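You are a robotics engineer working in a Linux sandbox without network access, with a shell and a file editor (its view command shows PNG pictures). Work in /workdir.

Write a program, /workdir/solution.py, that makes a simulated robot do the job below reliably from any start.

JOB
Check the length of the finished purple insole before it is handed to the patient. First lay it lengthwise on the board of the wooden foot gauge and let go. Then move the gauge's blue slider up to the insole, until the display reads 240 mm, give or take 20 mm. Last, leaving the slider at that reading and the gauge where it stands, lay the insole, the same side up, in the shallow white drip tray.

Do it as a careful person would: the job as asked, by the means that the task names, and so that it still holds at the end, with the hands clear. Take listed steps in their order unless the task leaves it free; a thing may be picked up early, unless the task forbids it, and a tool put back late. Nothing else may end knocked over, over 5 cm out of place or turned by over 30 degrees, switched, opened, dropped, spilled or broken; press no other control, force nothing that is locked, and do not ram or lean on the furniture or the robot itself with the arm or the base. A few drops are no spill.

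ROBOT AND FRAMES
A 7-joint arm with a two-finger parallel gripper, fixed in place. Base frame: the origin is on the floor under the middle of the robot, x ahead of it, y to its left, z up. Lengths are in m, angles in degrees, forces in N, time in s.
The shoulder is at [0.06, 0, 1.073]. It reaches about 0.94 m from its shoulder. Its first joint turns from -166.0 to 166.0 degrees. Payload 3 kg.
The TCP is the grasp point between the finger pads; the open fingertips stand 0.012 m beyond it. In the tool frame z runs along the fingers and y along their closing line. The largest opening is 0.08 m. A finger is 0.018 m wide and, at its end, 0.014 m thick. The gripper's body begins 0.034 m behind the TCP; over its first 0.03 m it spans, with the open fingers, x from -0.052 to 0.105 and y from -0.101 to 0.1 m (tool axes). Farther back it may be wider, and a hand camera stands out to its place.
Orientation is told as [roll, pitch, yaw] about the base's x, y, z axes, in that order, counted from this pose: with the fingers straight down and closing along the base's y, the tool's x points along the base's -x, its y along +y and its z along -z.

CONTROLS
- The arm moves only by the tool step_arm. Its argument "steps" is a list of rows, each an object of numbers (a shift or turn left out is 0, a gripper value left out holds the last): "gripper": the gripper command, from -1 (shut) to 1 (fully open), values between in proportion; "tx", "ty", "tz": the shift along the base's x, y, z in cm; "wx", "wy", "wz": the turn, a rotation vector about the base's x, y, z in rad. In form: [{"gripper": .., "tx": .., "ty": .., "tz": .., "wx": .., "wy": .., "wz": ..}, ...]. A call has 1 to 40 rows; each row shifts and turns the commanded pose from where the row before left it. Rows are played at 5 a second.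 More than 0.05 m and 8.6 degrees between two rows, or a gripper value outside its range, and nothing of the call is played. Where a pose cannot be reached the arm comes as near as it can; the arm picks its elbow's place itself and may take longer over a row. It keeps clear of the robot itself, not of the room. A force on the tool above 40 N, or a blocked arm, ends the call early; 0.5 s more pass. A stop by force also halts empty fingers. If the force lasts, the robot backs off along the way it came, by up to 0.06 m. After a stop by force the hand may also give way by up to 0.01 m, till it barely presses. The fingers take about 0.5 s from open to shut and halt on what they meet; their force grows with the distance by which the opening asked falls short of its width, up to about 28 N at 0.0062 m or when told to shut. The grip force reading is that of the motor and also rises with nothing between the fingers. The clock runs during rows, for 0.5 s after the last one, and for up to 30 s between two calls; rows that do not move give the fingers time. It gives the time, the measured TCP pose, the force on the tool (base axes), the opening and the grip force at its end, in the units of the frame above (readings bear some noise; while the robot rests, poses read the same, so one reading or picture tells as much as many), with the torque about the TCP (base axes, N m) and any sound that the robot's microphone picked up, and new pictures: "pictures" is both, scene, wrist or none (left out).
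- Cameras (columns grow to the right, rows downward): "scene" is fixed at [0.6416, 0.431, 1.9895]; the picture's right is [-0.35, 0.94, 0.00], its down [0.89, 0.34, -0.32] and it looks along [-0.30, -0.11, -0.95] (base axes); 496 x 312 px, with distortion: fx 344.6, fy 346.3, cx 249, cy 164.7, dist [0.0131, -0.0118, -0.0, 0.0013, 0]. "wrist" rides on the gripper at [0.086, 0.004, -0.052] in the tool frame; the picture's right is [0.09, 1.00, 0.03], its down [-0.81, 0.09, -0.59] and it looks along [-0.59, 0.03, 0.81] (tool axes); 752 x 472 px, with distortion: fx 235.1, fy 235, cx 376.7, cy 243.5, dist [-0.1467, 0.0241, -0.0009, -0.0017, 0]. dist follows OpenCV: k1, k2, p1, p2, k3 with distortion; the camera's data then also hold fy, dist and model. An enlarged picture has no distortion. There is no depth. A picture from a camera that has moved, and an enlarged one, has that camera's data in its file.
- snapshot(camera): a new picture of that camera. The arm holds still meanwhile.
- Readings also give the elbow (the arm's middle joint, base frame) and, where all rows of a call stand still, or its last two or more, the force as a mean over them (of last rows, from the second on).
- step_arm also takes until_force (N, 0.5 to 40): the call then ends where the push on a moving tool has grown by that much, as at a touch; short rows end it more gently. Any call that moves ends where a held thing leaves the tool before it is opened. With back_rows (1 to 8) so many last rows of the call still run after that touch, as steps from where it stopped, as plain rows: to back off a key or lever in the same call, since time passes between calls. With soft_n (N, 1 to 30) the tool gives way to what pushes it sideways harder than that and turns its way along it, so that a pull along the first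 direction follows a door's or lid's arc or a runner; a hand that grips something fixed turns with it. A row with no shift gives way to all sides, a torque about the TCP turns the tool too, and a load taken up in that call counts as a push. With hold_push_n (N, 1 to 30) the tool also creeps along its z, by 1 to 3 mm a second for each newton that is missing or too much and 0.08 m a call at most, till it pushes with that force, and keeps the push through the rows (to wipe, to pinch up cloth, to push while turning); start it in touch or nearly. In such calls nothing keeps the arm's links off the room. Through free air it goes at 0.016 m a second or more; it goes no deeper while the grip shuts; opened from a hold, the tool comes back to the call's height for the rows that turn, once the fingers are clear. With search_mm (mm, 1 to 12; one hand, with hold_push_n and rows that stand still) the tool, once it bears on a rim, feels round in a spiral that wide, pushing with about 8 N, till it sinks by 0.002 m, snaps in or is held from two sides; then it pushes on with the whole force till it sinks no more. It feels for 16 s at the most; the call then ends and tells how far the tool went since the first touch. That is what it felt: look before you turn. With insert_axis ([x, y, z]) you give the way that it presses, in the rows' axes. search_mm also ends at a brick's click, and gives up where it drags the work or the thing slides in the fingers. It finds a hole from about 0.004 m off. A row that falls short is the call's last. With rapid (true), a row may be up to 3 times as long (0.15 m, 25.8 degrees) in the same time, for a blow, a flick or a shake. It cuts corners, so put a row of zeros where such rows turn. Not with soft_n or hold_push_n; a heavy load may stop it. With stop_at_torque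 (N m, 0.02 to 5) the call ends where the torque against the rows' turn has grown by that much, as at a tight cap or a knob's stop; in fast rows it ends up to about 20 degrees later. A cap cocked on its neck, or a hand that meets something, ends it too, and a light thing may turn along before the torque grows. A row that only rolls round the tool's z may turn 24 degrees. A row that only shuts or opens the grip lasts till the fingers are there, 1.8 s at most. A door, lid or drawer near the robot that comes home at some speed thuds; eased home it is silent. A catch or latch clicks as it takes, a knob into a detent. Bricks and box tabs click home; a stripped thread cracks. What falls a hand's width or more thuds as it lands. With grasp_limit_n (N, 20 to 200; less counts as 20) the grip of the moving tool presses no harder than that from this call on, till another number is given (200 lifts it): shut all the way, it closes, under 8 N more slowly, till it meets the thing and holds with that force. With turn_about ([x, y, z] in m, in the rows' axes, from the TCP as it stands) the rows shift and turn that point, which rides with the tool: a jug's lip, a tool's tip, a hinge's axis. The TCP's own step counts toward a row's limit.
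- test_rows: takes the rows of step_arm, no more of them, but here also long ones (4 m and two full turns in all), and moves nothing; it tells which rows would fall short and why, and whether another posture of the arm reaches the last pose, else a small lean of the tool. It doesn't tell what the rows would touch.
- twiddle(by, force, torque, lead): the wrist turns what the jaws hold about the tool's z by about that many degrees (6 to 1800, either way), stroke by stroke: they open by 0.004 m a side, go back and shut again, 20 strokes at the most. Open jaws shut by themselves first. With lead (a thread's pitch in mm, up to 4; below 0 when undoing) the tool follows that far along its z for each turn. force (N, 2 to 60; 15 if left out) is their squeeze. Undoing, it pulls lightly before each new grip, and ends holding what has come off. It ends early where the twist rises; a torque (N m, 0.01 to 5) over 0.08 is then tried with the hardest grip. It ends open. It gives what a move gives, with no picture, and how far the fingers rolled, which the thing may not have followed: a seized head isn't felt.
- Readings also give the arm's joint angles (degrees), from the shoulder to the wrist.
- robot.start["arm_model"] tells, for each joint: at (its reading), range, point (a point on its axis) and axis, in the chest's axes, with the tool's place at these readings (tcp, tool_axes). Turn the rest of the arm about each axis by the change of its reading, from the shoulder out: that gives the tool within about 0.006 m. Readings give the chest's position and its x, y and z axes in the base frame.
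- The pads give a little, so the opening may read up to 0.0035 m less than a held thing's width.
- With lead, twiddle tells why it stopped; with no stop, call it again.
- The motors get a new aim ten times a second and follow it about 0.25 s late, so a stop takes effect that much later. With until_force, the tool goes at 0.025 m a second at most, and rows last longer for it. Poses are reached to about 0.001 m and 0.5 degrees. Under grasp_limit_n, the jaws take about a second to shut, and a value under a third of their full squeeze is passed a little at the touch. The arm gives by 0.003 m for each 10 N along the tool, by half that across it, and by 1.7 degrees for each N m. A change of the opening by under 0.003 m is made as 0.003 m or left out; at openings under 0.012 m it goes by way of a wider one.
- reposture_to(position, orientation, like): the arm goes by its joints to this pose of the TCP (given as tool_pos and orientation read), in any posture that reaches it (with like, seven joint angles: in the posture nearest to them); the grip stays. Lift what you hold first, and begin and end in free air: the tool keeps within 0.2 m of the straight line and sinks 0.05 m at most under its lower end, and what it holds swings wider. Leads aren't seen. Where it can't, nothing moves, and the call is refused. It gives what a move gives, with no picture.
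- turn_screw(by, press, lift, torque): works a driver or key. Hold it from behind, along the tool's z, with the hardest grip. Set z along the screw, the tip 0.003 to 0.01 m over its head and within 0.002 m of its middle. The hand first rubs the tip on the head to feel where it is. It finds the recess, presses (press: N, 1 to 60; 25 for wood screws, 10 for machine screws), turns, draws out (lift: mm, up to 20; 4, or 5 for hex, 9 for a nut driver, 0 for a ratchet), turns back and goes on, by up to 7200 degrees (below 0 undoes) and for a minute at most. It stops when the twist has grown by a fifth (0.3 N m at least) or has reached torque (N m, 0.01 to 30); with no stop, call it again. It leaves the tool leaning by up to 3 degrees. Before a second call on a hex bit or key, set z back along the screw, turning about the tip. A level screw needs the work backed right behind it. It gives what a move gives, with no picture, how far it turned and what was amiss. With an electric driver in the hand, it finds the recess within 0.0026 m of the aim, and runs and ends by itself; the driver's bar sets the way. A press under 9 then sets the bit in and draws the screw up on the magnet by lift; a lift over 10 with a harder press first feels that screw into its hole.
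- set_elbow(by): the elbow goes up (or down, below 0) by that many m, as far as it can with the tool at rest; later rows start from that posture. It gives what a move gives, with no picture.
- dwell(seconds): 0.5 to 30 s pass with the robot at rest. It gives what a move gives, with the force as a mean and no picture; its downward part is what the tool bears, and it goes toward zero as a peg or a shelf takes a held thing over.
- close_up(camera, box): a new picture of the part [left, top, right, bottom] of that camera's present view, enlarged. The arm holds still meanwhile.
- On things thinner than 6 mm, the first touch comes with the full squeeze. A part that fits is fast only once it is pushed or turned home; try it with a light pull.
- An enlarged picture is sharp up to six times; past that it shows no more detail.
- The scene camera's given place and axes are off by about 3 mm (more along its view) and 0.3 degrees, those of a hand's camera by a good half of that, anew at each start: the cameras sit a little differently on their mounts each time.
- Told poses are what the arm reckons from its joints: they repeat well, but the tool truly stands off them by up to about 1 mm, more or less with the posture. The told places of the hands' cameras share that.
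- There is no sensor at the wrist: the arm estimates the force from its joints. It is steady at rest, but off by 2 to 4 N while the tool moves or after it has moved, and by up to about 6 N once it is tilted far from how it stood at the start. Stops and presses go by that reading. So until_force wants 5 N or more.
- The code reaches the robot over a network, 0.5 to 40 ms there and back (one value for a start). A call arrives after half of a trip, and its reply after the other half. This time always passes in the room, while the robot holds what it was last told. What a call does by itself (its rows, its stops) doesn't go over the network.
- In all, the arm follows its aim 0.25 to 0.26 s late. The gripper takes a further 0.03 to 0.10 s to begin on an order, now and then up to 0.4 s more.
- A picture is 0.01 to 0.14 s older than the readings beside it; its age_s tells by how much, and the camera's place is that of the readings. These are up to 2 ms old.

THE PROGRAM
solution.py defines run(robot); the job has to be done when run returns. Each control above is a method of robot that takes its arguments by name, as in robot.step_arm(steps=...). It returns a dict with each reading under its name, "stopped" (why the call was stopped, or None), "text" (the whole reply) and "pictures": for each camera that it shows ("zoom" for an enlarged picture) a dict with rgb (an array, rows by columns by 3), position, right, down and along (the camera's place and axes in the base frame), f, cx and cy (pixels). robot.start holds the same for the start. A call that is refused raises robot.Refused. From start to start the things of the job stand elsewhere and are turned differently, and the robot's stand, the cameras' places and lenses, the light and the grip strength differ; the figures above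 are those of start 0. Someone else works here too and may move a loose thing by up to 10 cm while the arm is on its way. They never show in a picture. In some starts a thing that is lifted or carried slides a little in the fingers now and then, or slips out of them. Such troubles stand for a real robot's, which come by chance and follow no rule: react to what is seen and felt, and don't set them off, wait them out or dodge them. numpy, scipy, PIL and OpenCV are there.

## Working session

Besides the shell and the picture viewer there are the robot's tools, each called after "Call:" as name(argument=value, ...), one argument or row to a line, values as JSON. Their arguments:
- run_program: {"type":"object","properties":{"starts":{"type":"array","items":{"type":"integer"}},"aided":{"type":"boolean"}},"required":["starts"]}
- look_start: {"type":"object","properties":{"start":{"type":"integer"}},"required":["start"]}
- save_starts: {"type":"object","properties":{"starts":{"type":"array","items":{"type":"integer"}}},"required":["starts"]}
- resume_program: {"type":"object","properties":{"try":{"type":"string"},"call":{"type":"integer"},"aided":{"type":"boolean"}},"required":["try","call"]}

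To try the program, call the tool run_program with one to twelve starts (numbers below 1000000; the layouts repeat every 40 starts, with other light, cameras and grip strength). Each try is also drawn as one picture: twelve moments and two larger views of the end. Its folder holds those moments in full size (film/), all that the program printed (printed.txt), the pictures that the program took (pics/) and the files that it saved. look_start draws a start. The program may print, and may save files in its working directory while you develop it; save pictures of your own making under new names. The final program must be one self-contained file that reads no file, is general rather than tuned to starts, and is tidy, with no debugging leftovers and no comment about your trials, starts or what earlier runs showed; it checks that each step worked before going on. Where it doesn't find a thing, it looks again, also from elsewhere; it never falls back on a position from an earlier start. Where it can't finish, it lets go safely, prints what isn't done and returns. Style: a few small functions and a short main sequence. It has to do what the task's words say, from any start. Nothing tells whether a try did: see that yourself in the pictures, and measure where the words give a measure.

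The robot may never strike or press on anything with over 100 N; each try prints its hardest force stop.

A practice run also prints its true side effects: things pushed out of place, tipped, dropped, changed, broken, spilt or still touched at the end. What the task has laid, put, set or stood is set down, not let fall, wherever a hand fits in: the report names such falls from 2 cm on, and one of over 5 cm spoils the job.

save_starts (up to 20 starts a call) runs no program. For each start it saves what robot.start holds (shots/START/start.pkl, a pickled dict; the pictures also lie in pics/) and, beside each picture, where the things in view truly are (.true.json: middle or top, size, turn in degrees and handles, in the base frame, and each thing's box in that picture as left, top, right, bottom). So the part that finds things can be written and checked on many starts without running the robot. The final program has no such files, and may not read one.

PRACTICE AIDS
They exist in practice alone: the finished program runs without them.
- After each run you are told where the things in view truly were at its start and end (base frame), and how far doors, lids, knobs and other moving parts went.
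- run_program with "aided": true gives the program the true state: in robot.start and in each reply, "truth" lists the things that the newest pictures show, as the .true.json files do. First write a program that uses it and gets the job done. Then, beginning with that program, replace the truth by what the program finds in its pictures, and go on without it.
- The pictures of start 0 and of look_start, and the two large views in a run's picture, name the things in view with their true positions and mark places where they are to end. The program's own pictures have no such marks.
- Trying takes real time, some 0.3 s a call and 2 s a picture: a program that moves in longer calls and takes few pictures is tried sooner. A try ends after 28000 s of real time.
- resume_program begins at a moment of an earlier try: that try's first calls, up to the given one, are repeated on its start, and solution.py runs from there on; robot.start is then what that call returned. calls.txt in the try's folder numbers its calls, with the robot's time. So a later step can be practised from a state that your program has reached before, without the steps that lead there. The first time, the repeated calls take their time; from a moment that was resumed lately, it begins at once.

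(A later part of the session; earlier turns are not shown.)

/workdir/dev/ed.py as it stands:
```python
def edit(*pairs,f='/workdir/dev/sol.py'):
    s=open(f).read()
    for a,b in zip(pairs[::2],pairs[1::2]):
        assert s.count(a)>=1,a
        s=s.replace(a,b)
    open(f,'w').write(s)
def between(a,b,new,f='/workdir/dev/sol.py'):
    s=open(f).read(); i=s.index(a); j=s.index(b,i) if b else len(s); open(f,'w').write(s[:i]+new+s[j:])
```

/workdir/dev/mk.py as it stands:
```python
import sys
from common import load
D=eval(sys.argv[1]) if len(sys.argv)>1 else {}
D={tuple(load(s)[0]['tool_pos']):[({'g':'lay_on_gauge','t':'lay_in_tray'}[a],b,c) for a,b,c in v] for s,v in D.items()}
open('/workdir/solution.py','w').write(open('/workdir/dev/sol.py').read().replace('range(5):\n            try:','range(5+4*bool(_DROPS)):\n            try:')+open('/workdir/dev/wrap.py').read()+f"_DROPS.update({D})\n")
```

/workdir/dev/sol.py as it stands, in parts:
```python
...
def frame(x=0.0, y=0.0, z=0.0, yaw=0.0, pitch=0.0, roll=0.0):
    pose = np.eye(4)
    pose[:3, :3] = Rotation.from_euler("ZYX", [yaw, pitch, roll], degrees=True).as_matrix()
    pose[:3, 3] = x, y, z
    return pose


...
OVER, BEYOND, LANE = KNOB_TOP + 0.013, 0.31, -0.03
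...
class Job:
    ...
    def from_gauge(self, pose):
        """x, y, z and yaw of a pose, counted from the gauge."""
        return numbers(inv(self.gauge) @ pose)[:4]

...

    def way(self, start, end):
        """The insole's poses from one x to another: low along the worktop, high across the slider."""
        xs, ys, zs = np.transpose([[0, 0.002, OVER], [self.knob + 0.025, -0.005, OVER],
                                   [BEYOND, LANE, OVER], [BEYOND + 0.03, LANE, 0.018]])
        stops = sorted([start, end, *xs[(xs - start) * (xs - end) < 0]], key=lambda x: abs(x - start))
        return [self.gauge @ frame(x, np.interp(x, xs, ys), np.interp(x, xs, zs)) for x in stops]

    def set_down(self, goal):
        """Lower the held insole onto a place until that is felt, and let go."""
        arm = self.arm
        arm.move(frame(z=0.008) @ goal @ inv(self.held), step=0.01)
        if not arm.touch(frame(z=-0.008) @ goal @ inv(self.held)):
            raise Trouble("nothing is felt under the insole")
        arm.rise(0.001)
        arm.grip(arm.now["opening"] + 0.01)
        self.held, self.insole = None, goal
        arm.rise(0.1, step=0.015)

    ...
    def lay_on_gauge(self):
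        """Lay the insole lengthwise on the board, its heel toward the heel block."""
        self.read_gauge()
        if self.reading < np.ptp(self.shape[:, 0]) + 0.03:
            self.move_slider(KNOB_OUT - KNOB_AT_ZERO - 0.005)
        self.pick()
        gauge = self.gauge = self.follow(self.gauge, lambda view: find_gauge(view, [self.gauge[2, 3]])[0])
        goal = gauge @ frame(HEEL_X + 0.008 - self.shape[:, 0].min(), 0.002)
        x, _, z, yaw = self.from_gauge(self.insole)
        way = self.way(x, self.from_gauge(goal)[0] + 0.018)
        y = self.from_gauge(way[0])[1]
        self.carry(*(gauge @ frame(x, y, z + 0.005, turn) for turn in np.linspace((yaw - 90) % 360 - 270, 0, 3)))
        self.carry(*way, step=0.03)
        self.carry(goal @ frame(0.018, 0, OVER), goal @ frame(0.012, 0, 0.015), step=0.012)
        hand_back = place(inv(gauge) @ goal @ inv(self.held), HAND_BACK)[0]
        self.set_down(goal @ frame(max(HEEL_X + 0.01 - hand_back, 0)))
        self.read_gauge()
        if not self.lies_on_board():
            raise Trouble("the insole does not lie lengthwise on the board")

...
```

Call:
run_program(
  starts=[11,16,38,39,36,37],
  aided=true,
)

```text
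start 11: the program ran to its end; ended at 164 s after 106 calls; force stops 0; side effects: made insole was dropped, not set down; finished insole was let fall 9 cm into its place; picture: runs/015_start11/film.png
truly, at the start (base frame, m): finished insole middle [0.372, 0.323, 0.942], turned -51.0 degrees; foot gauge board top [0.144, 0.598, 0.948], turned -42.0 degrees; foot gauge slider middle [0.268, 0.495, 0.966], slid to 0.0 (shut 0.0, open 0.13); drip mat top [0.633, 0.226, 0.938], turned 48.0 degrees; foot gauge middle [0.141, 0.58, 0.964], turned -42.0 degrees
truly, at the end (base frame, m): finished insole middle [0.458, 0.464, 0.896], turned -36.0 degrees; foot gauge board top [0.144, 0.598, 0.948], turned -42.0 degrees; foot gauge slider middle [0.268, 0.496, 0.966], slid to 0.0006 (shut 0.0, open 0.13); drip mat top [0.633, 0.226, 0.938], turned 48.0 degrees; hot tap middle [0.519, 0.637, 0.97], turned to 0.0 degrees (shut 0.0, open 120.0); air pump power switch middle [0.312, 0.715, 0.996], turned to -10.0 degrees (shut -10.0, open 10.0); cold tap middle [0.643, 0.525, 0.97], turned to 0.0 degrees (shut 0.0, open 120.0); foot gauge middle [0.141, 0.58, 0.964], turned -42.0 degrees; air pump middle [0.276, 0.736, 0.97], turned -42.0 degrees; cotton jar lid middle [0.693, 0.427, 1.064], turned -42.0 degrees; cotton jar middle [0.693, 0.427, 1.005], turned -42.0 degrees; air pump cord middle [0.354, 0.777, 0.944]; drip tray middle [0.633, 0.226, 0.938], turned 48.0 degrees; pot autoclave latch middle [0.133, 0.791, 1.275], turned to 0.0 degrees (shut 0.0, open 90.0); pot autoclave plug middle [0.305, 0.907, 1.134], turned -42.0 degrees
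truly, parts that move: foot gauge slider slides from 0 (shut) to 130 (open) mm: 0 at the start, 0 to 0.6 on the way, 0.6 at the end; air pump power switch turns from -10 (shut) to 10 (open) degrees: -10 at the start, -10 to -10 on the way, -10 at the end; hot tap turns from 0 (shut) to 120 (open) degrees: 0 at the start, 0 to 0 on the way, 0 at the end; pot autoclave latch turns from 0 (shut) to 90 (open) degrees: 0 at the start, 0 to 0 on the way, 0 at the end; pot autoclave start button slides from 0 (shut) to 3 (open) mm: -0 at the start, -0 to -0 on the way, -0 at the end; cold tap turns from 0 (shut) to 120 (open) degrees: 0 at the start, 0 to 0 on the way, 0 at the end; pot autoclave lid turns from 0 (shut) to 95 (open) degrees: -0 at the start, -0 to -0 on the way, -0 at the end; drawer unit top drawer slides from 0 (shut) to 280 (open) mm: 0 at the start, 0 to 0 on the way, 0 at the end
Trouble: TEST DROP
Trouble: TEST DROP
Trouble: the insole lies below the worktop, where the hand does not fit
Trouble: the insole lies below the worktop, where the hand does not fit
Trouble: the insole lies below the worktop, where the hand does not fit
Trouble: the insole lies below the worktop, where the hand does not fit
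Trouble: the insole lies below the worktop, where the hand does not fit
Trouble: the insole lies below the worktop, where the hand does not fit
Not done: laying the insole on the gauge, moving the slider up to the insole, laying the insole in the tray, leaving the slider at its reading

start 16: the program ran to its end; ended at 152 s after 97 calls; force stops 0; side effects: made insole was dropped, not set down; finished insole was let fall 9 cm into its place; picture: runs/015_start16/film.png
truly, at the start (base frame, m): finished insole middle [0.52, 0.299, 0.929], turned -40.0 degrees; foot gauge board top [0.267, 0.595, 0.934], turned -41.0 degrees; foot gauge slider middle [0.393, 0.495, 0.953], slid to 0.0 (shut 0.0, open 0.13); drip mat top [0.761, 0.23, 0.924], turned 49.0 degrees; drip tray middle [0.761, 0.23, 0.924], turned 49.0 degrees
truly, at the end (base frame, m): finished insole middle [0.561, 0.466, 0.887], turned -17.0 degrees; foot gauge board top [0.267, 0.595, 0.934], turned -41.0 degrees; foot gauge slider middle [0.393, 0.495, 0.953], slid to 0.0001 (shut 0.0, open 0.13); drip mat top [0.761, 0.23, 0.924], turned 49.0 degrees; hot tap middle [0.642, 0.64, 0.956], turned to 0.0 degrees (shut 0.0, open 120.0); air pump power switch middle [0.433, 0.715, 0.982], turned to -10.0 degrees (shut -10.0, open 10.0); foot gauge middle [0.265, 0.577, 0.95], turned -41.0 degrees; air pump middle [0.397, 0.735, 0.957], turned -41.0 degrees; cold tap middle [0.768, 0.53, 0.956], turned to 0.0 degrees (shut 0.0, open 120.0); cotton jar lid middle [0.818, 0.433, 1.051], turned -41.0 degrees; air pump cord middle [0.475, 0.777, 0.931]; cotton jar middle [0.818, 0.433, 0.992], turned -41.0 degrees; drip tray middle [0.761, 0.23, 0.924], turned 49.0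 degrees; pot autoclave latch middle [0.254, 0.789, 1.262], turned to 0.0 degrees (shut 0.0, open 90.0); pot autoclave plug middle [0.424, 0.907, 1.12], turned -41.0 degrees; pot autoclave cord middle [0.369, 0.879, 0.973]
truly, parts that move: foot gauge slider slides from 0 (shut) to 130 (open) mm: 0 at the start, 0 to 0.1 on the way, 0.1 at the end; air pump power switch turns from -10 (shut) to 10 (open) degrees: -10 at the start, -10 to -10 on the way, -10 at the end; hot tap turns from 0 (shut) to 120 (open) degrees: 0 at the start, 0 to 0 on the way, 0 at the end; pot autoclave latch turns from 0 (shut) to 90 (open) degrees: 0 at the start, 0 to 0 on the way, 0 at the end; pot autoclave start button slides from 0 (shut) to 3 (open) mm: -0 at the start, -0 to -0 on the way, -0 at the end; cold tap turns from 0 (shut) to 120 (open) degrees: 0 at the start, 0 to 0 on the way, 0 at the end; pot autoclave lid turns from 0 (shut) to 95 (open) degrees: -0 at the start, -0 to -0 on the way, -0 at the end; drawer unit top drawer slides from 0 (shut) to 280 (open) mm: 0 at the start, 0 to 0 on the way, 0 at the end
Trouble: TEST DROP
Trouble: the insole has been moved
Trouble: the insole is not seen
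Trouble: the insole lies below the worktop, where the hand does not fit
Trouble: the insole lies below the worktop, where the hand does not fit
Trouble: the insole lies below the worktop, where the hand does not fit
Trouble: the insole lies below the worktop, where the hand does not fit
Trouble: the insole lies below the worktop, where the hand does not fit
Not done: laying the insole on the gauge, moving the slider up to the insole, laying the insole in the tray, leaving the slider at its reading

start 38: the program ran to its end; ended at 171 s after 146 calls; force stops 0; side effects: made insole on the floor; picture: runs/015_start38/film.png
truly, at the start (base frame, m): finished insole middle [0.474, 0.313, 0.943], turned -44.0 degrees; foot gauge board top [0.268, 0.589, 0.949], turned -44.0 degrees; foot gauge slider middle [0.389, 0.483, 0.967], slid to 0.0 (shut 0.0, open 0.13); drip mat top [0.746, 0.182, 0.939], turned 48.0 degrees; drip tray middle [0.746, 0.182, 0.939], turned 48.0 degrees; cotton jar lid middle [0.811, 0.4, 1.065], turned -44.0 degrees
truly, at the end (base frame, m): finished insole middle [-0.571, 0.003, 0.013], turned -156.0 degrees; foot gauge board top [0.268, 0.589, 0.949], turned -44.0 degrees; foot gauge slider middle [0.389, 0.483, 0.967], slid to 0.0 (shut 0.0, open 0.13); drip mat top [0.746, 0.182, 0.939], turned 48.0 degrees; drip tray middle [0.746, 0.182, 0.939], turned 48.0 degrees; cotton jar lid middle [0.811, 0.4, 1.065], turned -44.0 degrees; cotton jar middle [0.811, 0.4, 1.006], turned -44.0 degrees; cold tap middle [0.765, 0.5, 0.971], turned to 0.0 degrees (shut 0.0, open 120.0); towel dispenser cover middle [0.856, 0.396, 1.408], turned to -0.0 degrees (shut 0.0, open 92.0)
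truly, parts that move: foot gauge slider slides from 0 (shut) to 130 (open) mm: 0 at the start, 0 to 0 on the way, 0 at the end; air pump power switch turns from -10 (shut) to 10 (open) degrees: -10 at the start, -10 to -10 on the way, -10 at the end; hot tap turns from 0 (shut) to 120 (open) degrees: 0 at the start, 0 to 0 on the way, 0 at the end; pot autoclave latch turns from 0 (shut) to 90 (open) degrees: 0 at the start, 0 to 0 on the way, 0 at the end; pot autoclave start button slides from 0 (shut) to 3 (open) mm: -0 at the start, -0 to -0 on the way, -0 at the end; cold tap turns from 0 (shut) to 120 (open) degrees: 0 at the start, 0 to 0 on the way, 0 at the end; pot autoclave lid turns from 0 (shut) to 95 (open) degrees: -0 at the start, -0 to -0 on the way, -0 at the end; drawer unit top drawer slides from 0 (shut) to 280 (open) mm: 0 at the start, 0 to 0 on the way, 0 at the end
Trouble: TEST DROP
Trouble: the insole is not seen
Trouble: the insole is not seen
Trouble: the insole is not seen
Trouble: the insole is not seen
Trouble: the insole is not seen
Trouble: the insole is not seen
Trouble: the insole is not seen
Not done: laying the insole on the gauge, moving the slider up to the insole, laying the insole in the tray, leaving the slider at its reading

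start 39: the program ran to its end; ended at 170 s after 146 calls; force stops 0; side effects: made insole tipped; made insole on the floor; made insole was dropped, not set down; picture: runs/015_start39/film.png
truly, at the start (base frame, m): finished insole middle [0.434, 0.206, 0.939], turned -42.0 degrees; foot gauge board top [0.22, 0.476, 0.945], turned -42.0 degrees; foot gauge slider middle [0.343, 0.373, 0.963], slid to 0.0 (shut 0.0, open 0.13); drip mat top [0.679, 0.111, 0.935], turned 38.0 degrees; foot gauge middle [0.217, 0.458, 0.961], turned -42.0 degrees; pot autoclave latch middle [0.21, 0.669, 1.273], turned to 0.0 degrees (shut 0.0, open 90.0); air pump power switch middle [0.388, 0.593, 0.993], turned to -10.0 degrees (shut -10.0, open 10.0); pot autoclave start button middle [0.063, 0.611, 0.971], slid to -0.0 (shut 0.0, open 0.003); air pump middle [0.352, 0.613, 0.967], turned -42.0 degrees
truly, at the end (base frame, m): finished insole middle [0.206, 0.208, 0.004], turned 137.0 degrees; foot gauge board top [0.22, 0.476, 0.945], turned -42.0 degrees; foot gauge slider middle [0.343, 0.373, 0.963], slid to 0.0002 (shut 0.0, open 0.13); drip mat top [0.679, 0.111, 0.935], turned 38.0 degrees; drip tray middle [0.679, 0.111, 0.935], turned 38.0 degrees; cotton jar lid middle [0.768, 0.303, 1.061], turned -42.0 degrees; cotton jar middle [0.768, 0.303, 1.002], turned -42.0 degrees; cold tap middle [0.719, 0.401, 0.967], turned to 0.0 degrees (shut 0.0, open 120.0); towel dispenser cover middle [0.813, 0.3, 1.403], turned to -0.0 degrees (shut 0.0, open 92.0); hot tap middle [0.595, 0.513, 0.967], turned to 0.0 degrees (shut 0.0, open 120.0)
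truly, parts that move: foot gauge slider slides from 0 (shut) to 130 (open) mm: 0 at the start, 0 to 0.2 on the way, 0.2 at the end; pot autoclave latch turns from 0 (shut) to 90 (open) degrees: 0 at the start, 0 to 0 on the way, 0 at the end; air pump power switch turns from -10 (shut) to 10 (open) degrees: -10 at the start, -10 to -10 on the way, -10 at the end; pot autoclave start button slides from 0 (shut) to 3 (open) mm: -0 at the start, -0 to -0 on the way, -0 at the end; hot tap turns from 0 (shut) to 120 (open) degrees: 0 at the start, 0 to 0 on the way, 0 at the end; cold tap turns from 0 (shut) to 120 (open) degrees: 0 at the start, 0 to 0 on the way, 0 at the end; pot autoclave lid turns from 0 (shut) to 95 (open) degrees: -0 at the start, -0 to -0 on the way, -0 at the end; drawer unit top drawer slides from 0 (shut) to 280 (open) mm: 0 at the start, 0 to 0 on the way, 0 at the end
Trouble: TEST DROP
Trouble: the insole is not seen
Trouble: the insole is not seen
Trouble: the insole is not seen
Trouble: the insole is not seen
Trouble: the insole is not seen
Trouble: the insole is not seen
Trouble: the insole is not seen
Not done: laying the insole on the gauge, moving the slider up to the insole, laying the insole in the tray, leaving the slider at its reading

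start 36: the program ran to its end; ended at 174 s after 146 calls; force stops 0; side effects: made insole tipped; made insole on the floor; made insole was dropped, not set down; picture: runs/015_start36/film.png
truly, at the start (base frame, m): finished insole middle [0.504, 0.336, 0.94], turned -48.0 degrees; foot gauge board top [0.318, 0.626, 0.945], turned -48.0 degrees; foot gauge slider middle [0.431, 0.512, 0.964], slid to 0.0 (shut 0.0, open 0.13); drip mat top [0.739, 0.202, 0.935], turned 39.0 degrees; drip tray middle [0.739, 0.202, 0.935], turned 39.0 degrees
truly, at the end (base frame, m): finished insole middle [0.299, -0.046, 0.004], turned -103.0 degrees; foot gauge board top [0.318, 0.626, 0.945], turned -48.0 degrees; foot gauge slider middle [0.431, 0.512, 0.964], slid to 0.0 (shut 0.0, open 0.13); drip mat top [0.739, 0.202, 0.935], turned 39.0 degrees; drip tray middle [0.739, 0.202, 0.935], turned 39.0 degrees; cotton jar lid middle [0.846, 0.4, 1.062], turned -48.0 degrees; cotton jar middle [0.846, 0.4, 1.003], turned -48.0 degrees; cold tap middle [0.807, 0.503, 0.967], turned to 0.0 degrees (shut 0.0, open 120.0); towel dispenser cover middle [0.891, 0.393, 1.404], turned to -0.0 degrees (shut 0.0, open 92.0)
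truly, parts that move: foot gauge slider slides from 0 (shut) to 130 (open) mm: 0 at the start, 0 to 0 on the way, 0 at the end; air pump power switch turns from -10 (shut) to 10 (open) degrees: -10 at the start, -10 to -10 on the way, -10 at the end; hot tap turns from 0 (shut) to 120 (open) degrees: 0 at the start, 0 to 0 on the way, 0 at the end; pot autoclave start button slides from 0 (shut) to 3 (open) mm: -0 at the start, -0 to -0 on the way, -0 at the end; cold tap turns from 0 (shut) to 120 (open) degrees: 0 at the start, 0 to 0 on the way, 0 at the end; drawer unit top drawer slides from 0 (shut) to 280 (open) mm: 0 at the start, 0 to 0 on the way, 0 at the end; pot autoclave lid turns from 0 (shut) to 95 (open) degrees: -0 at the start, -0 to -0 on the way, -0 at the end; towel dispenser cover turns from 0 (shut) to 92 (open) degrees: -0 at the start, -0 to -0 on the way, -0 at the end
Trouble: TEST DROP
Trouble: the insole is not seen
Trouble: the insole is not seen
Trouble: the insole is not seen
Trouble: the insole is not seen
Trouble: the insole is not seen
Trouble: the insole is not seen
Trouble: the insole is not seen
Not done: laying the insole on the gauge, moving the slider up to the insole, laying the insole in the tray, leaving the slider at its reading

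start 37: the program ran to its end; ended at 293 s after 164 calls; force stops 0; side effects: none; picture: runs/015_start37/film.png
truly, at the start (base frame, m): finished insole middle [0.43, 0.242, 0.937], turned -46.0 degrees; foot gauge board top [0.233, 0.525, 0.942], turned -46.0 degrees; foot gauge slider middle [0.35, 0.415, 0.961], slid to 0.0 (shut 0.0, open 0.13); drip mat top [0.696, 0.122, 0.932], turned 44.0 degrees; foot gauge middle [0.229, 0.507, 0.958], turned -46.0 degrees
truly, at the end (base frame, m): finished insole middle [0.693, 0.126, 0.941], turned -112.0 degrees; foot gauge board top [0.232, 0.525, 0.942], turned -46.0 degrees; foot gauge slider middle [0.314, 0.452, 0.961], slid to 0.0515 (shut 0.0, open 0.13); drip mat top [0.696, 0.122, 0.932], turned 44.0 degrees; foot gauge middle [0.229, 0.507, 0.958], turned -46.0 degrees; air pump power switch middle [0.408, 0.631, 0.99], turned to -10.0 degrees (shut -10.0, open 10.0); air pump middle [0.373, 0.654, 0.965], turned -46.0 degrees; pot autoclave start button middle [0.085, 0.669, 0.968], slid to -0.0 (shut 0.0, open 0.003); pot autoclave latch middle [0.234, 0.719, 1.27], turned to 0.0 degrees (shut 0.0, open 90.0); air pump cord middle [0.454, 0.69, 0.939]; pot autoclave cord middle [0.357, 0.8, 0.981]; pot autoclave plug middle [0.414, 0.823, 1.129], turned -46.0 degrees; air pump plug middle [0.414, 0.823, 1.028], turned -46.0 degrees; pot autoclave middle [0.116, 0.824, 1.081], turned -42.0 degrees; hot tap middle [0.61, 0.54, 0.965], turned to 0.0 degrees (shut 0.0, open 120.0); pot autoclave lid middle [0.105, 0.834, 1.246], turned to -0.0 degrees (shut 0.0, open 95.0)
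truly, parts that move: foot gauge slider slides from 0 (shut) to 130 (open) mm: 0 at the start, 0 to 51.6 on the way, 51.5 at the end; air pump power switch turns from -10 (shut) to 10 (open) degrees: -10 at the start, -10 to -10 on the way, -10 at the end; hot tap turns from 0 (shut) to 120 (open) degrees: 0 at the start, 0 to 0 on the way, 0 at the end; pot autoclave latch turns from 0 (shut) to 90 (open) degrees: 0 at the start, 0 to 0 on the way, 0 at the end; pot autoclave start button slides from 0 (shut) to 3 (open) mm: -0 at the start, -0 to -0 on the way, -0 at the end; cold tap turns from 0 (shut) to 120 (open) degrees: 0 at the start, 0 to 0 on the way, 0 at the end; pot autoclave lid turns from 0 (shut) to 95 (open) degrees: -0 at the start, -0 to -0 on the way, -0 at the end; drawer unit top drawer slides from 0 (shut) to 280 (open) mm: 0 at the start, 0 to 0 on the way, 0 at the end
Trouble: TEST DROP
Done: the gauge reads 239 mm and the insole lies in the tray.
```

```bash
cd /workdir/dev && ./dr 015
```

```text
--015_start11
 #47 t=77.8 [149.7 -6.7 76.4 175.1 -9.7 0.2] TRUE ins [245.7 -54.7 12.3 -2. ] tilt 13
 #67 t=112.2 [130.7 -3.2 72.4 175.3 -9.9 1.3] TRUE ins [323. 110.5 -60.7 6. ] tilt 32
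--015_start16
 #47 t=78.8 [127.9 -3.1 76.7 174.6 -9.5 0.5] TRUE ins [306.5 95.4 -55.7 24. ] tilt 34
--015_start36
 #47 t=79.4 [109.5 -3.2 76.6 175.1 -9.5 0.7] TRUE ins [ 484.8 -465.7 -949.7 -55.2] tilt 172
--015_start37
 #47 t=80.1 [ 97.3 -2.5 76.3 174.8 -9.7 0. ] TRUE ins [110.3 51.7 20.3 41.8] tilt 15
--015_start38
 #47 t=78.2 [119.6 -3.4 77.1 175.6 -9.5 0.4] TRUE ins [ -196.5 -1004.3 -944.7 -112. ] tilt 0
--015_start39
 #47 t=76.3 [139.5 -5.6 76.4 175.7 -9.3 0.9] TRUE ins [ 170.7 -207.1 -949.7 179.5] tilt 172
```

```bash
cd /workdir/dev && for s in 36 37; do echo "=== $s"; ./lg 013_start$s | sed 's/ tray .*//; s/ gauge .*//' | sed -n '/PRINT Trouble: TEST/,$p' | grep -E "fit_insole|TRUE ins" | uniq | head -14 | cut -c1-120; done; echo; ./lg 013_start35 | sed 's/ tray .*//; s/ gauge .*//' | sed -n '/PRINT Trouble: TEST/,/#105/p' | grep -E "TRUE ins|touch stopped|>> ease" | uniq | cut -c1-100
```

```text
=== 36
 TRUE ins [197.7 -3.9 11.3 -79.2] tilt 56
 == fit_insole 0.81 [177.4 -98.6 89.2 118.2 -38.8 54.3] 1.0
 == fit_insole 0.93 [192.9 -4.5 7.9 -81. -8.1 -56.8] 1.0
 TRUE ins [197.7 -3.9 11.3 -79.2] tilt 56
 == fit_insole 0.83 [ 168.6 -101.7 107.9 119.1 -40.1 54.1] 1.0
 == fit_insole 0.93 [192.2 -4.2 9.9 -82.1 -10.2 -56.9] 1.0
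 TRUE ins [197.7 -3.9 11.3 -79.2] tilt 56
 == fit_insole 0.8 [171.9 -92.9 95.7 122.7 -45.8 50.7] 1.0
 == fit_insole 0.93 [191.9 -4.7 10.1 -82.5 -11.1 -56.9] 1.0
 TRUE ins [197.7 -3.9 11.3 -79.2] tilt 56
 == fit_insole 0.83 [ 168.8 -101.9 107. 119. -39.7 54. ] 1.0
 == fit_insole 0.93 [192.1 -4.3 10.3 -81.7 -9.4 -56.9] 1.0
 TRUE ins [197.7 -3.9 11.3 -79.2] tilt 56
 == fit_insole 0.92 [192. -4.5 10.2 -82.5 -11. -56.9] 1.0
=== 37
 TRUE ins [197.2 4.7 11.3 -77.2] tilt 55
 == fit_insole 0.78 [202.4 -89.7 42. 109.9 -24.8 55.8] 1.0
 == fit_insole 0.93 [190.4 4.6 12.1 -79.5 -9.6 -55.4] 1.0
 TRUE ins [197.2 4.7 11.3 -77.2] tilt 55
 == fit_insole 0.76 [200.7 -68.2 29. 120.7 -39.7 48.6] 1.0
 == fit_insole 0.93 [190.9 5.6 11.7 -80.7 -10.9 -55.2] 1.0
 TRUE ins [197.2 4.7 11.3 -77.2] tilt 55
 == fit_insole 0.76 [200.7 -68.8 29.1 119.6 -38.8 49.2] 1.0
 TRUE ins [197.2 4.7 11.3 -77.2] tilt 55
 == fit_insole 0.63 [ 211.7 -164.2 66.7 -46.8 36.1 -44.1] 1.0
 TRUE ins [197.2 4.7 11.3 -77.2] tilt 55
 == fit_insole 0.81 [177.1 1.7 -14.2 108.3 0. 0. ] 1.0
 == fit_insole 0.86 [184.3 3.6 -14.2 -83. 0. 0. ] 1.0
 == fit_insole 0.86 [184.3 3.7 -14.2 -83. 0. 0. ] 1.0

 TRUE ins [205.6 -14.7 -0.7 -86.8] tilt 1
 #40 t=63.8 [202.4 35.3 44.2 88.4 -10. -0.1] op 0.07 F [1.5, -1.2, -1.0] touch stopped in row 10
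 #41 t=64.8 [202.2 35.2 44.1 88.4 -10. 0. ] op 0.07 F [0.9, -1.5, -0.8] touch stopped in row 3
 TRUE ins [205.6 -14.7 -0.7 -86.8] tilt 1
 #43 t=66.7 [202.8 34.7 43.4 88.4 -9.8 1.4] op 0.07 F [0.7, -0.5, 0.1] touch stopped in row 3
 #44 t=67.8 [202.4 35.6 43. 88.4 -9.7 1.7] op 0.07 F [1.1, -1.2, 0.7] touch stopped in row 3
 #45 t=68.9 [202.5 36. 42.3 88.8 -9.6 2.7] op 0.07 F [0.3, -0.6, 0.4] touch stopped in row 3
 #46 t=70.2 [202.4 35.9 42.3 88.8 -9.6 2.8] op 0.07 F [1.0, -1.0, 0.8] touch stopped in row 4
>> ease_out
 #51 t=81.0 [203.6 -16.7 20.9 93.8 -0.1 -0.2] op 0.0002 F [-0.8, -1.3, 1.8] touch stopped in row 25
 #52 t=82.3 [204.3 -17.3 21. 93.8 -0.1 -0.2] op 0.0002 F [-0.3, -1.0, 2.1] touch stopped in row 4
 TRUE ins [216.9 -17.7 -5.7 -80.8] tilt 7
 #59 t=95.2 [204.5 29. 48.7 95.2 -13.9 -5.8] op 0.0697 F [0.8, -2.2, 2.3] touch stopped in row 7
 #60 t=96.3 [204.4 28.6 48.5 94.8 -13.9 -5.6] op 0.0697 F [0.5, -2.9, 1.2] touch stopped in row 3
 TRUE ins [216.9 -17.7 -5.7 -80.8] tilt 7
 #62 t=98.2 [204.5 28.6 48.2 94.7 -14. -5.3] op 0.0697 F [1.0, -2.4, 2.0] touch stopped in row 3
 #63 t=99.7 [204.7 28.6 48.1 95.1 -14.5 -5.1] op 0.0697 F [1.3, -1.5, 2.1] touch stopped in row 5
>> ease_out
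 #68 t=110.2 [217.5 -23.2 17.4 99.4 0.1 -0.4] op 0.0 F [0.5, -1.9, 1.3] touch stopped in row 22
 #69 t=111.4 [217.9 -23.3 17.4 99.4 0.1 -0.4] op 0.0 F [0.8, -1.6, 1.9] touch stopped in row 4
 TRUE ins [237.8 -37.8 -7.7 -78.8] tilt 7
 #79 t=130.3 [227.5 8.8 17.9 96. -16.8 0.4] op 0.0695 F [1.7, -2.2, 1.6] touch stopped in row 15
 #80 t=131.5 [228.1 8.9 17.9 96.2 -17.1 0.4] op 0.0695 F [1.8, -0.8, 1.2] touch stopped in row 3
>> ease_out
 #85 t=142.1 [236.9 -42.3 15.7 100.8 0.1 -0.1] op 0.0 F [-0.2, -0.1, 1.5] touch stopped in row 23
 #86 t=143.2 [237. -42.2 15.7 100.8 0.1 -0.1] op 0.0 F [-0.1, -0.4, 1.5] touch stopped in row 3
 TRUE ins [251.8 -52.1 -8.7 -78.8] tilt 7
 #100 t=167.2 [241.9 -5.3 13.1 96.4 -16.9 -0.3] op 0.07 F [2.1, -0.3, 0.9] touch stopped in row 14
 #101 t=168.6 [241.6 -5.1 12. 96.5 -17.5 0.2] op 0.07 F [1.7, -0.3, 0.6] touch stopped in row 4
 #102 t=169.7 [241.9 -5.1 12.6 96.3 -17.2 -0.2] op 0.07 F [-0.2, -1.3, 1.4] touch stopped in row 3
 TRUE ins [181.5 35.8 5.3 -79.8] tilt 13
 TRUE ins [181.6 40. 3.3 -88.8] tilt 26
```

```bash
cd /workdir/dev && sed -i 's/\[self.knob + 0.025, -0.005, OVER\]/[self.knob + 0.025, 0.005, OVER]/' sol.py && cp sol.py sol_straight.py && cat > e24.py <<'EOF'
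from ed import *
between("    def way(self, start, end):","    def set_down(self, goal):",'''    def way(self, start, end):
        """The insole's poses from one x to another: low along the worktop, high across the slider.

        It crosses aslant, which keeps its toe over the worktop and away from the sink.
        """
        xs, *others = np.transpose([[0, 0.002, OVER, 0], [self.knob + 0.02, 0.004, OVER, -18],
                                    [BEYOND, LANE, OVER, 0], [BEYOND + 0.03, LANE, 0.018, 0]])
        stops = sorted([start, end, *xs[(xs - start) * (xs - end) < 0]], key=lambda x: abs(x - start))
        return [self.gauge @ frame(x, *(np.interp(x, xs, values) for values in others)) for x in stops]

''')
edit('''        y = self.from_gauge(way[0])[1]
''','''        _, y, _, aslant = self.from_gauge(way[0])
''',"- 270, 0, 3)","- 270, aslant, 3)")
EOF
python e24.py && python -c "import sol" && python mk.py "{36:[('g',0,195),('g',0,178),('t',0,150)],37:[('g',0,210),('g',0,168),('t',0,170)],38:[('g',0,226),('g',0,188),('t',0,128)],39:[('g',0,246),('g',0,202),('t',0,140)]}"
```

```text
(no output)
```

Call:
run_program(
  starts=[36,37,38,39],
  aided=true,
)

```text
start 36: the program ran to its end; ended at 437 s after 246 calls; force stops 6, the hardest at 103 N; side effects: none; picture: runs/016_start36/film.png
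truly, at the start (base frame, m): finished insole middle [0.504, 0.336, 0.94], turned -48.0 degrees; foot gauge board top [0.318, 0.626, 0.945], turned -48.0 degrees; foot gauge slider middle [0.431, 0.512, 0.964], slid to 0.0 (shut 0.0, open 0.13); drip mat top [0.739, 0.202, 0.935], turned 39.0 degrees; drip tray middle [0.739, 0.202, 0.935], turned 39.0 degrees
truly, at the end (base frame, m): finished insole middle [0.422, 0.483, 0.957], turned -130.0 degrees; foot gauge board top [0.318, 0.627, 0.945], turned -48.0 degrees; foot gauge slider middle [0.411, 0.535, 0.964], slid to 0.0303 (shut 0.0, open 0.13); drip mat top [0.739, 0.202, 0.935], turned 39.0 degrees; air pump power switch middle [0.497, 0.726, 0.993], turned to -10.0 degrees (shut -10.0, open 10.0); foot gauge middle [0.314, 0.609, 0.961], turned -48.0 degrees; air pump middle [0.463, 0.75, 0.968], turned -48.0 degrees; hot tap middle [0.695, 0.627, 0.967], turned to 0.0 degrees (shut 0.0, open 120.0); air pump cord middle [0.545, 0.783, 0.942]; cold tap middle [0.807, 0.503, 0.967], turned to 0.0 degrees (shut 0.0, open 120.0); cotton jar lid middle [0.846, 0.4, 1.062], turned -48.0 degrees; pot autoclave latch middle [0.327, 0.82, 1.273], turned to 0.0 degrees (shut 0.0, open 90.0); cotton jar middle [0.846, 0.4, 1.003], turned -48.0 degrees; pot autoclave cord middle [0.452, 0.896, 0.984]; air pump plug middle [0.51, 0.918, 1.031], turned -48.0 degrees; pot autoclave plug middle [0.51, 0.918, 1.131], turned -48.0 degrees
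truly, parts that move: foot gauge slider slides from 0 (shut) to 130 (open) mm: 0 at the start, 0 to 30.8 on the way, 30.3 at the end; air pump power switch turns from -10 (shut) to 10 (open) degrees: -10 at the start, -10 to -10 on the way, -10 at the end; hot tap turns from 0 (shut) to 120 (open) degrees: 0 at the start, 0 to 0 on the way, 0 at the end; pot autoclave start button slides from 0 (shut) to 3 (open) mm: -0 at the start, -0 to -0 on the way, -0 at the end; cold tap turns from 0 (shut) to 120 (open) degrees: 0 at the start, 0 to 0 on the way, 0 at the end; drawer unit top drawer slides from 0 (shut) to 280 (open) mm: 0 at the start, 0 to 0 on the way, 0 at the end; pot autoclave latch turns from 0 (shut) to 90 (open) degrees: 0 at the start, 0 to 0 on the way, 0 at the end; pot autoclave lid turns from 0 (shut) to 95 (open) degrees: -0 at the start, -0 to -0 on the way, -0 at the end
Trouble: TEST DROP
Trouble: the fingers missed the insole
Trouble: the fingers missed the insole
Trouble: stopped in row 12: the force on the tool passed its limit at 76 N (the readings are from after the stop); the commanded pose is now the measured one
Trouble: TEST DROP
Trouble: the insole has been moved
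Trouble: stopped in row 1: the force on the tool passed its limit at 72 N (the readings are from after the stop); the commanded pose is now the measured one
Trouble: the fingers missed the insole
Not done: laying the insole on the gauge, moving the slider up to the insole, laying the insole in the tray, leaving the slider at its reading

start 37: the program ran to its end; ended at 223 s after 142 calls; force stops 5, the hardest at 130 N; side effects: made insole was dropped, not set down; finished insole was let fall 9 cm into its place; picture: runs/016_start37/film.png
truly, at the start (base frame, m): finished insole middle [0.43, 0.242, 0.937], turned -46.0 degrees; foot gauge board top [0.233, 0.525, 0.942], turned -46.0 degrees; foot gauge slider middle [0.35, 0.415, 0.961], slid to 0.0 (shut 0.0, open 0.13); drip mat top [0.696, 0.122, 0.932], turned 44.0 degrees; foot gauge middle [0.229, 0.507, 0.958], turned -46.0 degrees
truly, at the end (base frame, m): finished insole middle [0.529, 0.393, 0.892], turned -49.0 degrees; foot gauge board top [0.232, 0.525, 0.942], turned -46.0 degrees; foot gauge slider middle [0.348, 0.417, 0.961], slid to 0.003 (shut 0.0, open 0.13); drip mat top [0.696, 0.122, 0.932], turned 44.0 degrees; air pump power switch middle [0.408, 0.631, 0.99], turned to -10.0 degrees (shut -10.0, open 10.0); hot tap middle [0.61, 0.54, 0.965], turned to 0.0 degrees (shut 0.0, open 120.0); foot gauge middle [0.229, 0.507, 0.958], turned -46.0 degrees; air pump middle [0.373, 0.654, 0.965], turned -46.0 degrees; cold tap middle [0.726, 0.42, 0.965], turned to 0.0 degrees (shut 0.0, open 120.0); air pump cord middle [0.454, 0.69, 0.939]; cotton jar lid middle [0.769, 0.319, 1.059], turned -46.0 degrees; cotton jar middle [0.769, 0.319, 1.0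], turned -46.0 degrees; drip tray middle [0.696, 0.122, 0.932], turned 44.0 degrees; pot autoclave latch middle [0.234, 0.719, 1.27], turned to 0.0 degrees (shut 0.0, open 90.0); pot autoclave plug middle [0.414, 0.823, 1.129], turned -46.0 degrees; pot autoclave cord middle [0.357, 0.8, 0.981]
truly, parts that move: foot gauge slider slides from 0 (shut) to 130 (open) mm: 0 at the start, 0 to 3.9 on the way, 3 at the end; air pump power switch turns from -10 (shut) to 10 (open) degrees: -10 at the start, -10 to -10 on the way, -10 at the end; hot tap turns from 0 (shut) to 120 (open) degrees: 0 at the start, 0 to 0 on the way, 0 at the end; pot autoclave latch turns from 0 (shut) to 90 (open) degrees: 0 at the start, 0 to 0 on the way, 0 at the end; pot autoclave start button slides from 0 (shut) to 3 (open) mm: -0 at the start, -0 to -0 on the way, -0 at the end; cold tap turns from 0 (shut) to 120 (open) degrees: 0 at the start, 0 to 0 on the way, 0 at the end; pot autoclave lid turns from 0 (shut) to 95 (open) degrees: -0 at the start, -0 to -0 on the way, -0 at the end; drawer unit top drawer slides from 0 (shut) to 280 (open) mm: 0 at the start, 0 to 0 on the way, 0 at the end
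Trouble: TEST DROP
Trouble: stopped in row 1: the force on the tool passed its limit at 130 N (the readings are from after the stop); the commanded pose is now the measured one
Trouble: TEST DROP
Trouble: the insole lies below the worktop, where the hand does not fit
Trouble: the insole lies below the worktop, where the hand does not fit
Trouble: the insole lies below the worktop, where the hand does not fit
Trouble: the insole lies below the worktop, where the hand does not fit
Trouble: the insole lies below the worktop, where the hand does not fit
Not done: laying the insole on the gauge, moving the slider up to the insole, laying the insole in the tray, leaving the slider at its reading

start 38: the program ran to its end; ended at 486 s after 287 calls; force stops 1, the hardest at 116 N; side effects: none; picture: runs/016_start38/film.png
truly, at the start (base frame, m): finished insole middle [0.474, 0.313, 0.943], turned -44.0 degrees; foot gauge board top [0.268, 0.589, 0.949], turned -44.0 degrees; foot gauge slider middle [0.389, 0.483, 0.967], slid to 0.0 (shut 0.0, open 0.13); drip mat top [0.746, 0.182, 0.939], turned 48.0 degrees; drip tray middle [0.746, 0.182, 0.939], turned 48.0 degrees; cotton jar lid middle [0.811, 0.4, 1.065], turned -44.0 degrees
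truly, at the end (base frame, m): finished insole middle [0.745, 0.184, 0.947], turned -108.0 degrees; foot gauge board top [0.268, 0.59, 0.949], turned -44.0 degrees; foot gauge slider middle [0.348, 0.524, 0.967], slid to 0.0569 (shut 0.0, open 0.13); drip mat top [0.75, 0.181, 0.939], turned 47.0 degrees; foot gauge middle [0.265, 0.573, 0.965], turned -44.0 degrees; air pump power switch middle [0.44, 0.701, 0.997], turned to -10.0 degrees (shut -10.0, open 10.0); air pump middle [0.405, 0.722, 0.971], turned -44.0 degrees; pot autoclave start button middle [0.116, 0.729, 0.975], slid to -0.0 (shut 0.0, open 0.003); pot autoclave latch middle [0.264, 0.783, 1.277], turned to 0.0 degrees (shut 0.0, open 90.0); air pump cord middle [0.484, 0.761, 0.945]; pot autoclave cord middle [0.383, 0.868, 0.987]; pot autoclave plug middle [0.44, 0.893, 1.135], turned -44.0 degrees; air pump plug middle [0.44, 0.893, 1.035], turned -44.0 degrees; pot autoclave middle [0.142, 0.885, 1.088], turned -40.0 degrees; hot tap middle [0.644, 0.615, 0.971], turned to 0.0 degrees (shut 0.0, open 120.0); pot autoclave lid middle [0.13, 0.894, 1.252], turned to -0.0 degrees (shut 0.0, open 95.0)
truly, parts that move: foot gauge slider slides from 0 (shut) to 130 (open) mm: 0 at the start, 0 to 56.9 on the way, 56.9 at the end; air pump power switch turns from -10 (shut) to 10 (open) degrees: -10 at the start, -10 to -10 on the way, -10 at the end; hot tap turns from 0 (shut) to 120 (open) degrees: 0 at the start, 0 to 0 on the way, 0 at the end; pot autoclave latch turns from 0 (shut) to 90 (open) degrees: 0 at the start, 0 to 0 on the way, 0 at the end; pot autoclave start button slides from 0 (shut) to 3 (open) mm: -0 at the start, -0 to -0 on the way, -0 at the end; cold tap turns from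 0 (shut) to 120 (open) degrees: 0 at the start, 0 to 0 on the way, 0 at the end; pot autoclave lid turns from 0 (shut) to 95 (open) degrees: -0 at the start, -0 to -0 on the way, -0 at the end; drawer unit top drawer slides from 0 (shut) to 280 (open) mm: 0 at the start, 0 to 0 on the way, 0 at the end
Trouble: TEST DROP
Trouble: TEST DROP
Trouble: stopped in row 8: the force on the tool passed its limit at 116 N (the readings are from after the stop); the commanded pose is now the measured one
Trouble: TEST DROP
Done: the gauge reads 234 mm and the insole lies in the tray.

start 39: the program ran to its end; ended at 401 s after 237 calls; force stops 2, the hardest at 50 N; side effects: none; picture: runs/016_start39/film.png
truly, at the start (base frame, m): finished insole middle [0.434, 0.206, 0.939], turned -42.0 degrees; foot gauge board top [0.22, 0.476, 0.945], turned -42.0 degrees; foot gauge slider middle [0.343, 0.373, 0.963], slid to 0.0 (shut 0.0, open 0.13); drip mat top [0.679, 0.111, 0.935], turned 38.0 degrees; foot gauge middle [0.217, 0.458, 0.961], turned -42.0 degrees; pot autoclave latch middle [0.21, 0.669, 1.273], turned to 0.0 degrees (shut 0.0, open 90.0); air pump power switch middle [0.388, 0.593, 0.993], turned to -10.0 degrees (shut -10.0, open 10.0); pot autoclave start button middle [0.063, 0.611, 0.971], slid to -0.0 (shut 0.0, open 0.003); air pump middle [0.352, 0.613, 0.967], turned -42.0 degrees
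truly, at the end (base frame, m): finished insole middle [0.675, 0.115, 0.943], turned -119.0 degrees; foot gauge board top [0.219, 0.475, 0.945], turned -43.0 degrees; foot gauge slider middle [0.305, 0.404, 0.963], slid to 0.049 (shut 0.0, open 0.13); drip mat top [0.679, 0.111, 0.935], turned 37.0 degrees; foot gauge middle [0.216, 0.457, 0.961], turned -43.0 degrees; air pump power switch middle [0.388, 0.593, 0.993], turned to -10.0 degrees (shut -10.0, open 10.0); air pump middle [0.352, 0.613, 0.967], turned -42.0 degrees; pot autoclave start button middle [0.063, 0.611, 0.971], slid to -0.0 (shut 0.0, open 0.003); pot autoclave latch middle [0.21, 0.669, 1.273], turned to 0.0 degrees (shut 0.0, open 90.0); air pump cord middle [0.43, 0.654, 0.941]; pot autoclave cord middle [0.327, 0.758, 0.983]; pot autoclave plug middle [0.382, 0.785, 1.131], turned -42.0 degrees; air pump plug middle [0.382, 0.785, 1.031], turned -42.0 degrees; pot autoclave middle [0.085, 0.767, 1.084], turned -38.0 degrees; hot tap middle [0.595, 0.513, 0.967], turned to 0.0 degrees (shut 0.0, open 120.0); pot autoclave lid middle [0.073, 0.776, 1.248], turned to -0.0 degrees (shut 0.0, open 95.0)
truly, parts that move: foot gauge slider slides from 0 (shut) to 130 (open) mm: 0 at the start, 0 to 50 on the way, 49 at the end; pot autoclave latch turns from 0 (shut) to 90 (open) degrees: 0 at the start, 0 to 0 on the way, 0 at the end; air pump power switch turns from -10 (shut) to 10 (open) degrees: -10 at the start, -10 to -10 on the way, -10 at the end; pot autoclave start button slides from 0 (shut) to 3 (open) mm: -0 at the start, -0 to -0 on the way, -0 at the end; hot tap turns from 0 (shut) to 120 (open) degrees: 0 at the start, 0 to 0 on the way, 0 at the end; cold tap turns from 0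 (shut) to 120 (open) degrees: 0 at the start, 0 to 0 on the way, 0 at the end; pot autoclave lid turns from 0 (shut) to 95 (open) degrees: -0 at the start, -0 to -0 on the way, -0 at the end; drawer unit top drawer slides from 0 (shut) to 280 (open) mm: 0 at the start, 0 to 0 on the way, 0 at the end
Trouble: TEST DROP
Trouble: TEST DROP
Trouble: the insole has been moved
Trouble: TEST DROP
Done: the gauge reads 241 mm and the insole lies in the tray.
```

```bash
cd /workdir/dev && ./dr 016
```

```text
--016_start36
 #47 t=79.6 [146.8 14.6 77.9 159. -9.5 2.1] TRUE ins [204.6 -0.7 10.3 -78.2] tilt 29
 #197 t=354.4 [130.9 20.7 76.8 157.7 -9.4 1.1] TRUE ins [195.7 7.4 3.3 -88.2] tilt 14
--016_start37
 #47 t=79.3 [162. 9.4 76.6 161.5 -9.8 0.2] TRUE ins [203.2 -19.2 0.3 -87.2] tilt 1
 #109 t=180.1 [119. 20.6 76.3 159.3 -9.5 1.5] TRUE ins [301.1 120. -58.7 -3.2] tilt 31
--016_start38
 #49 t=79.8 [177. 4.6 77. 163.8 -9.7 0.5] TRUE ins [221.3 -6. -4.7 -89. ] tilt 7
 #122 t=205.3 [140. 19.8 76.3 158. -9.7 1.7] TRUE ins [191.8 7.2 7.3 -82. ] tilt 43
 #216 t=357.0 [ 81. 22.6 79.1 157.8 -10.1 -0.7] TRUE ins [165.7 11.2 12.3 -56. ] tilt 23
--016_start39
 #47 t=75.4 [194.9 -3.2 76.6 167.1 -9.7 0.7] TRUE ins [251.2 -16.7 -4.7 -56.5] tilt 8
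 #86 t=141.8 [153.2 12.7 72.3 161.1 -9.7 1.5] TRUE ins [207.6 22. -0.7 -92.5] tilt 1
 #168 t=265.1 [ 90.3 14.9 76.4 157.5 -10. 0.5] TRUE ins [62.6 39.7 22.3 17.5] tilt 16
```

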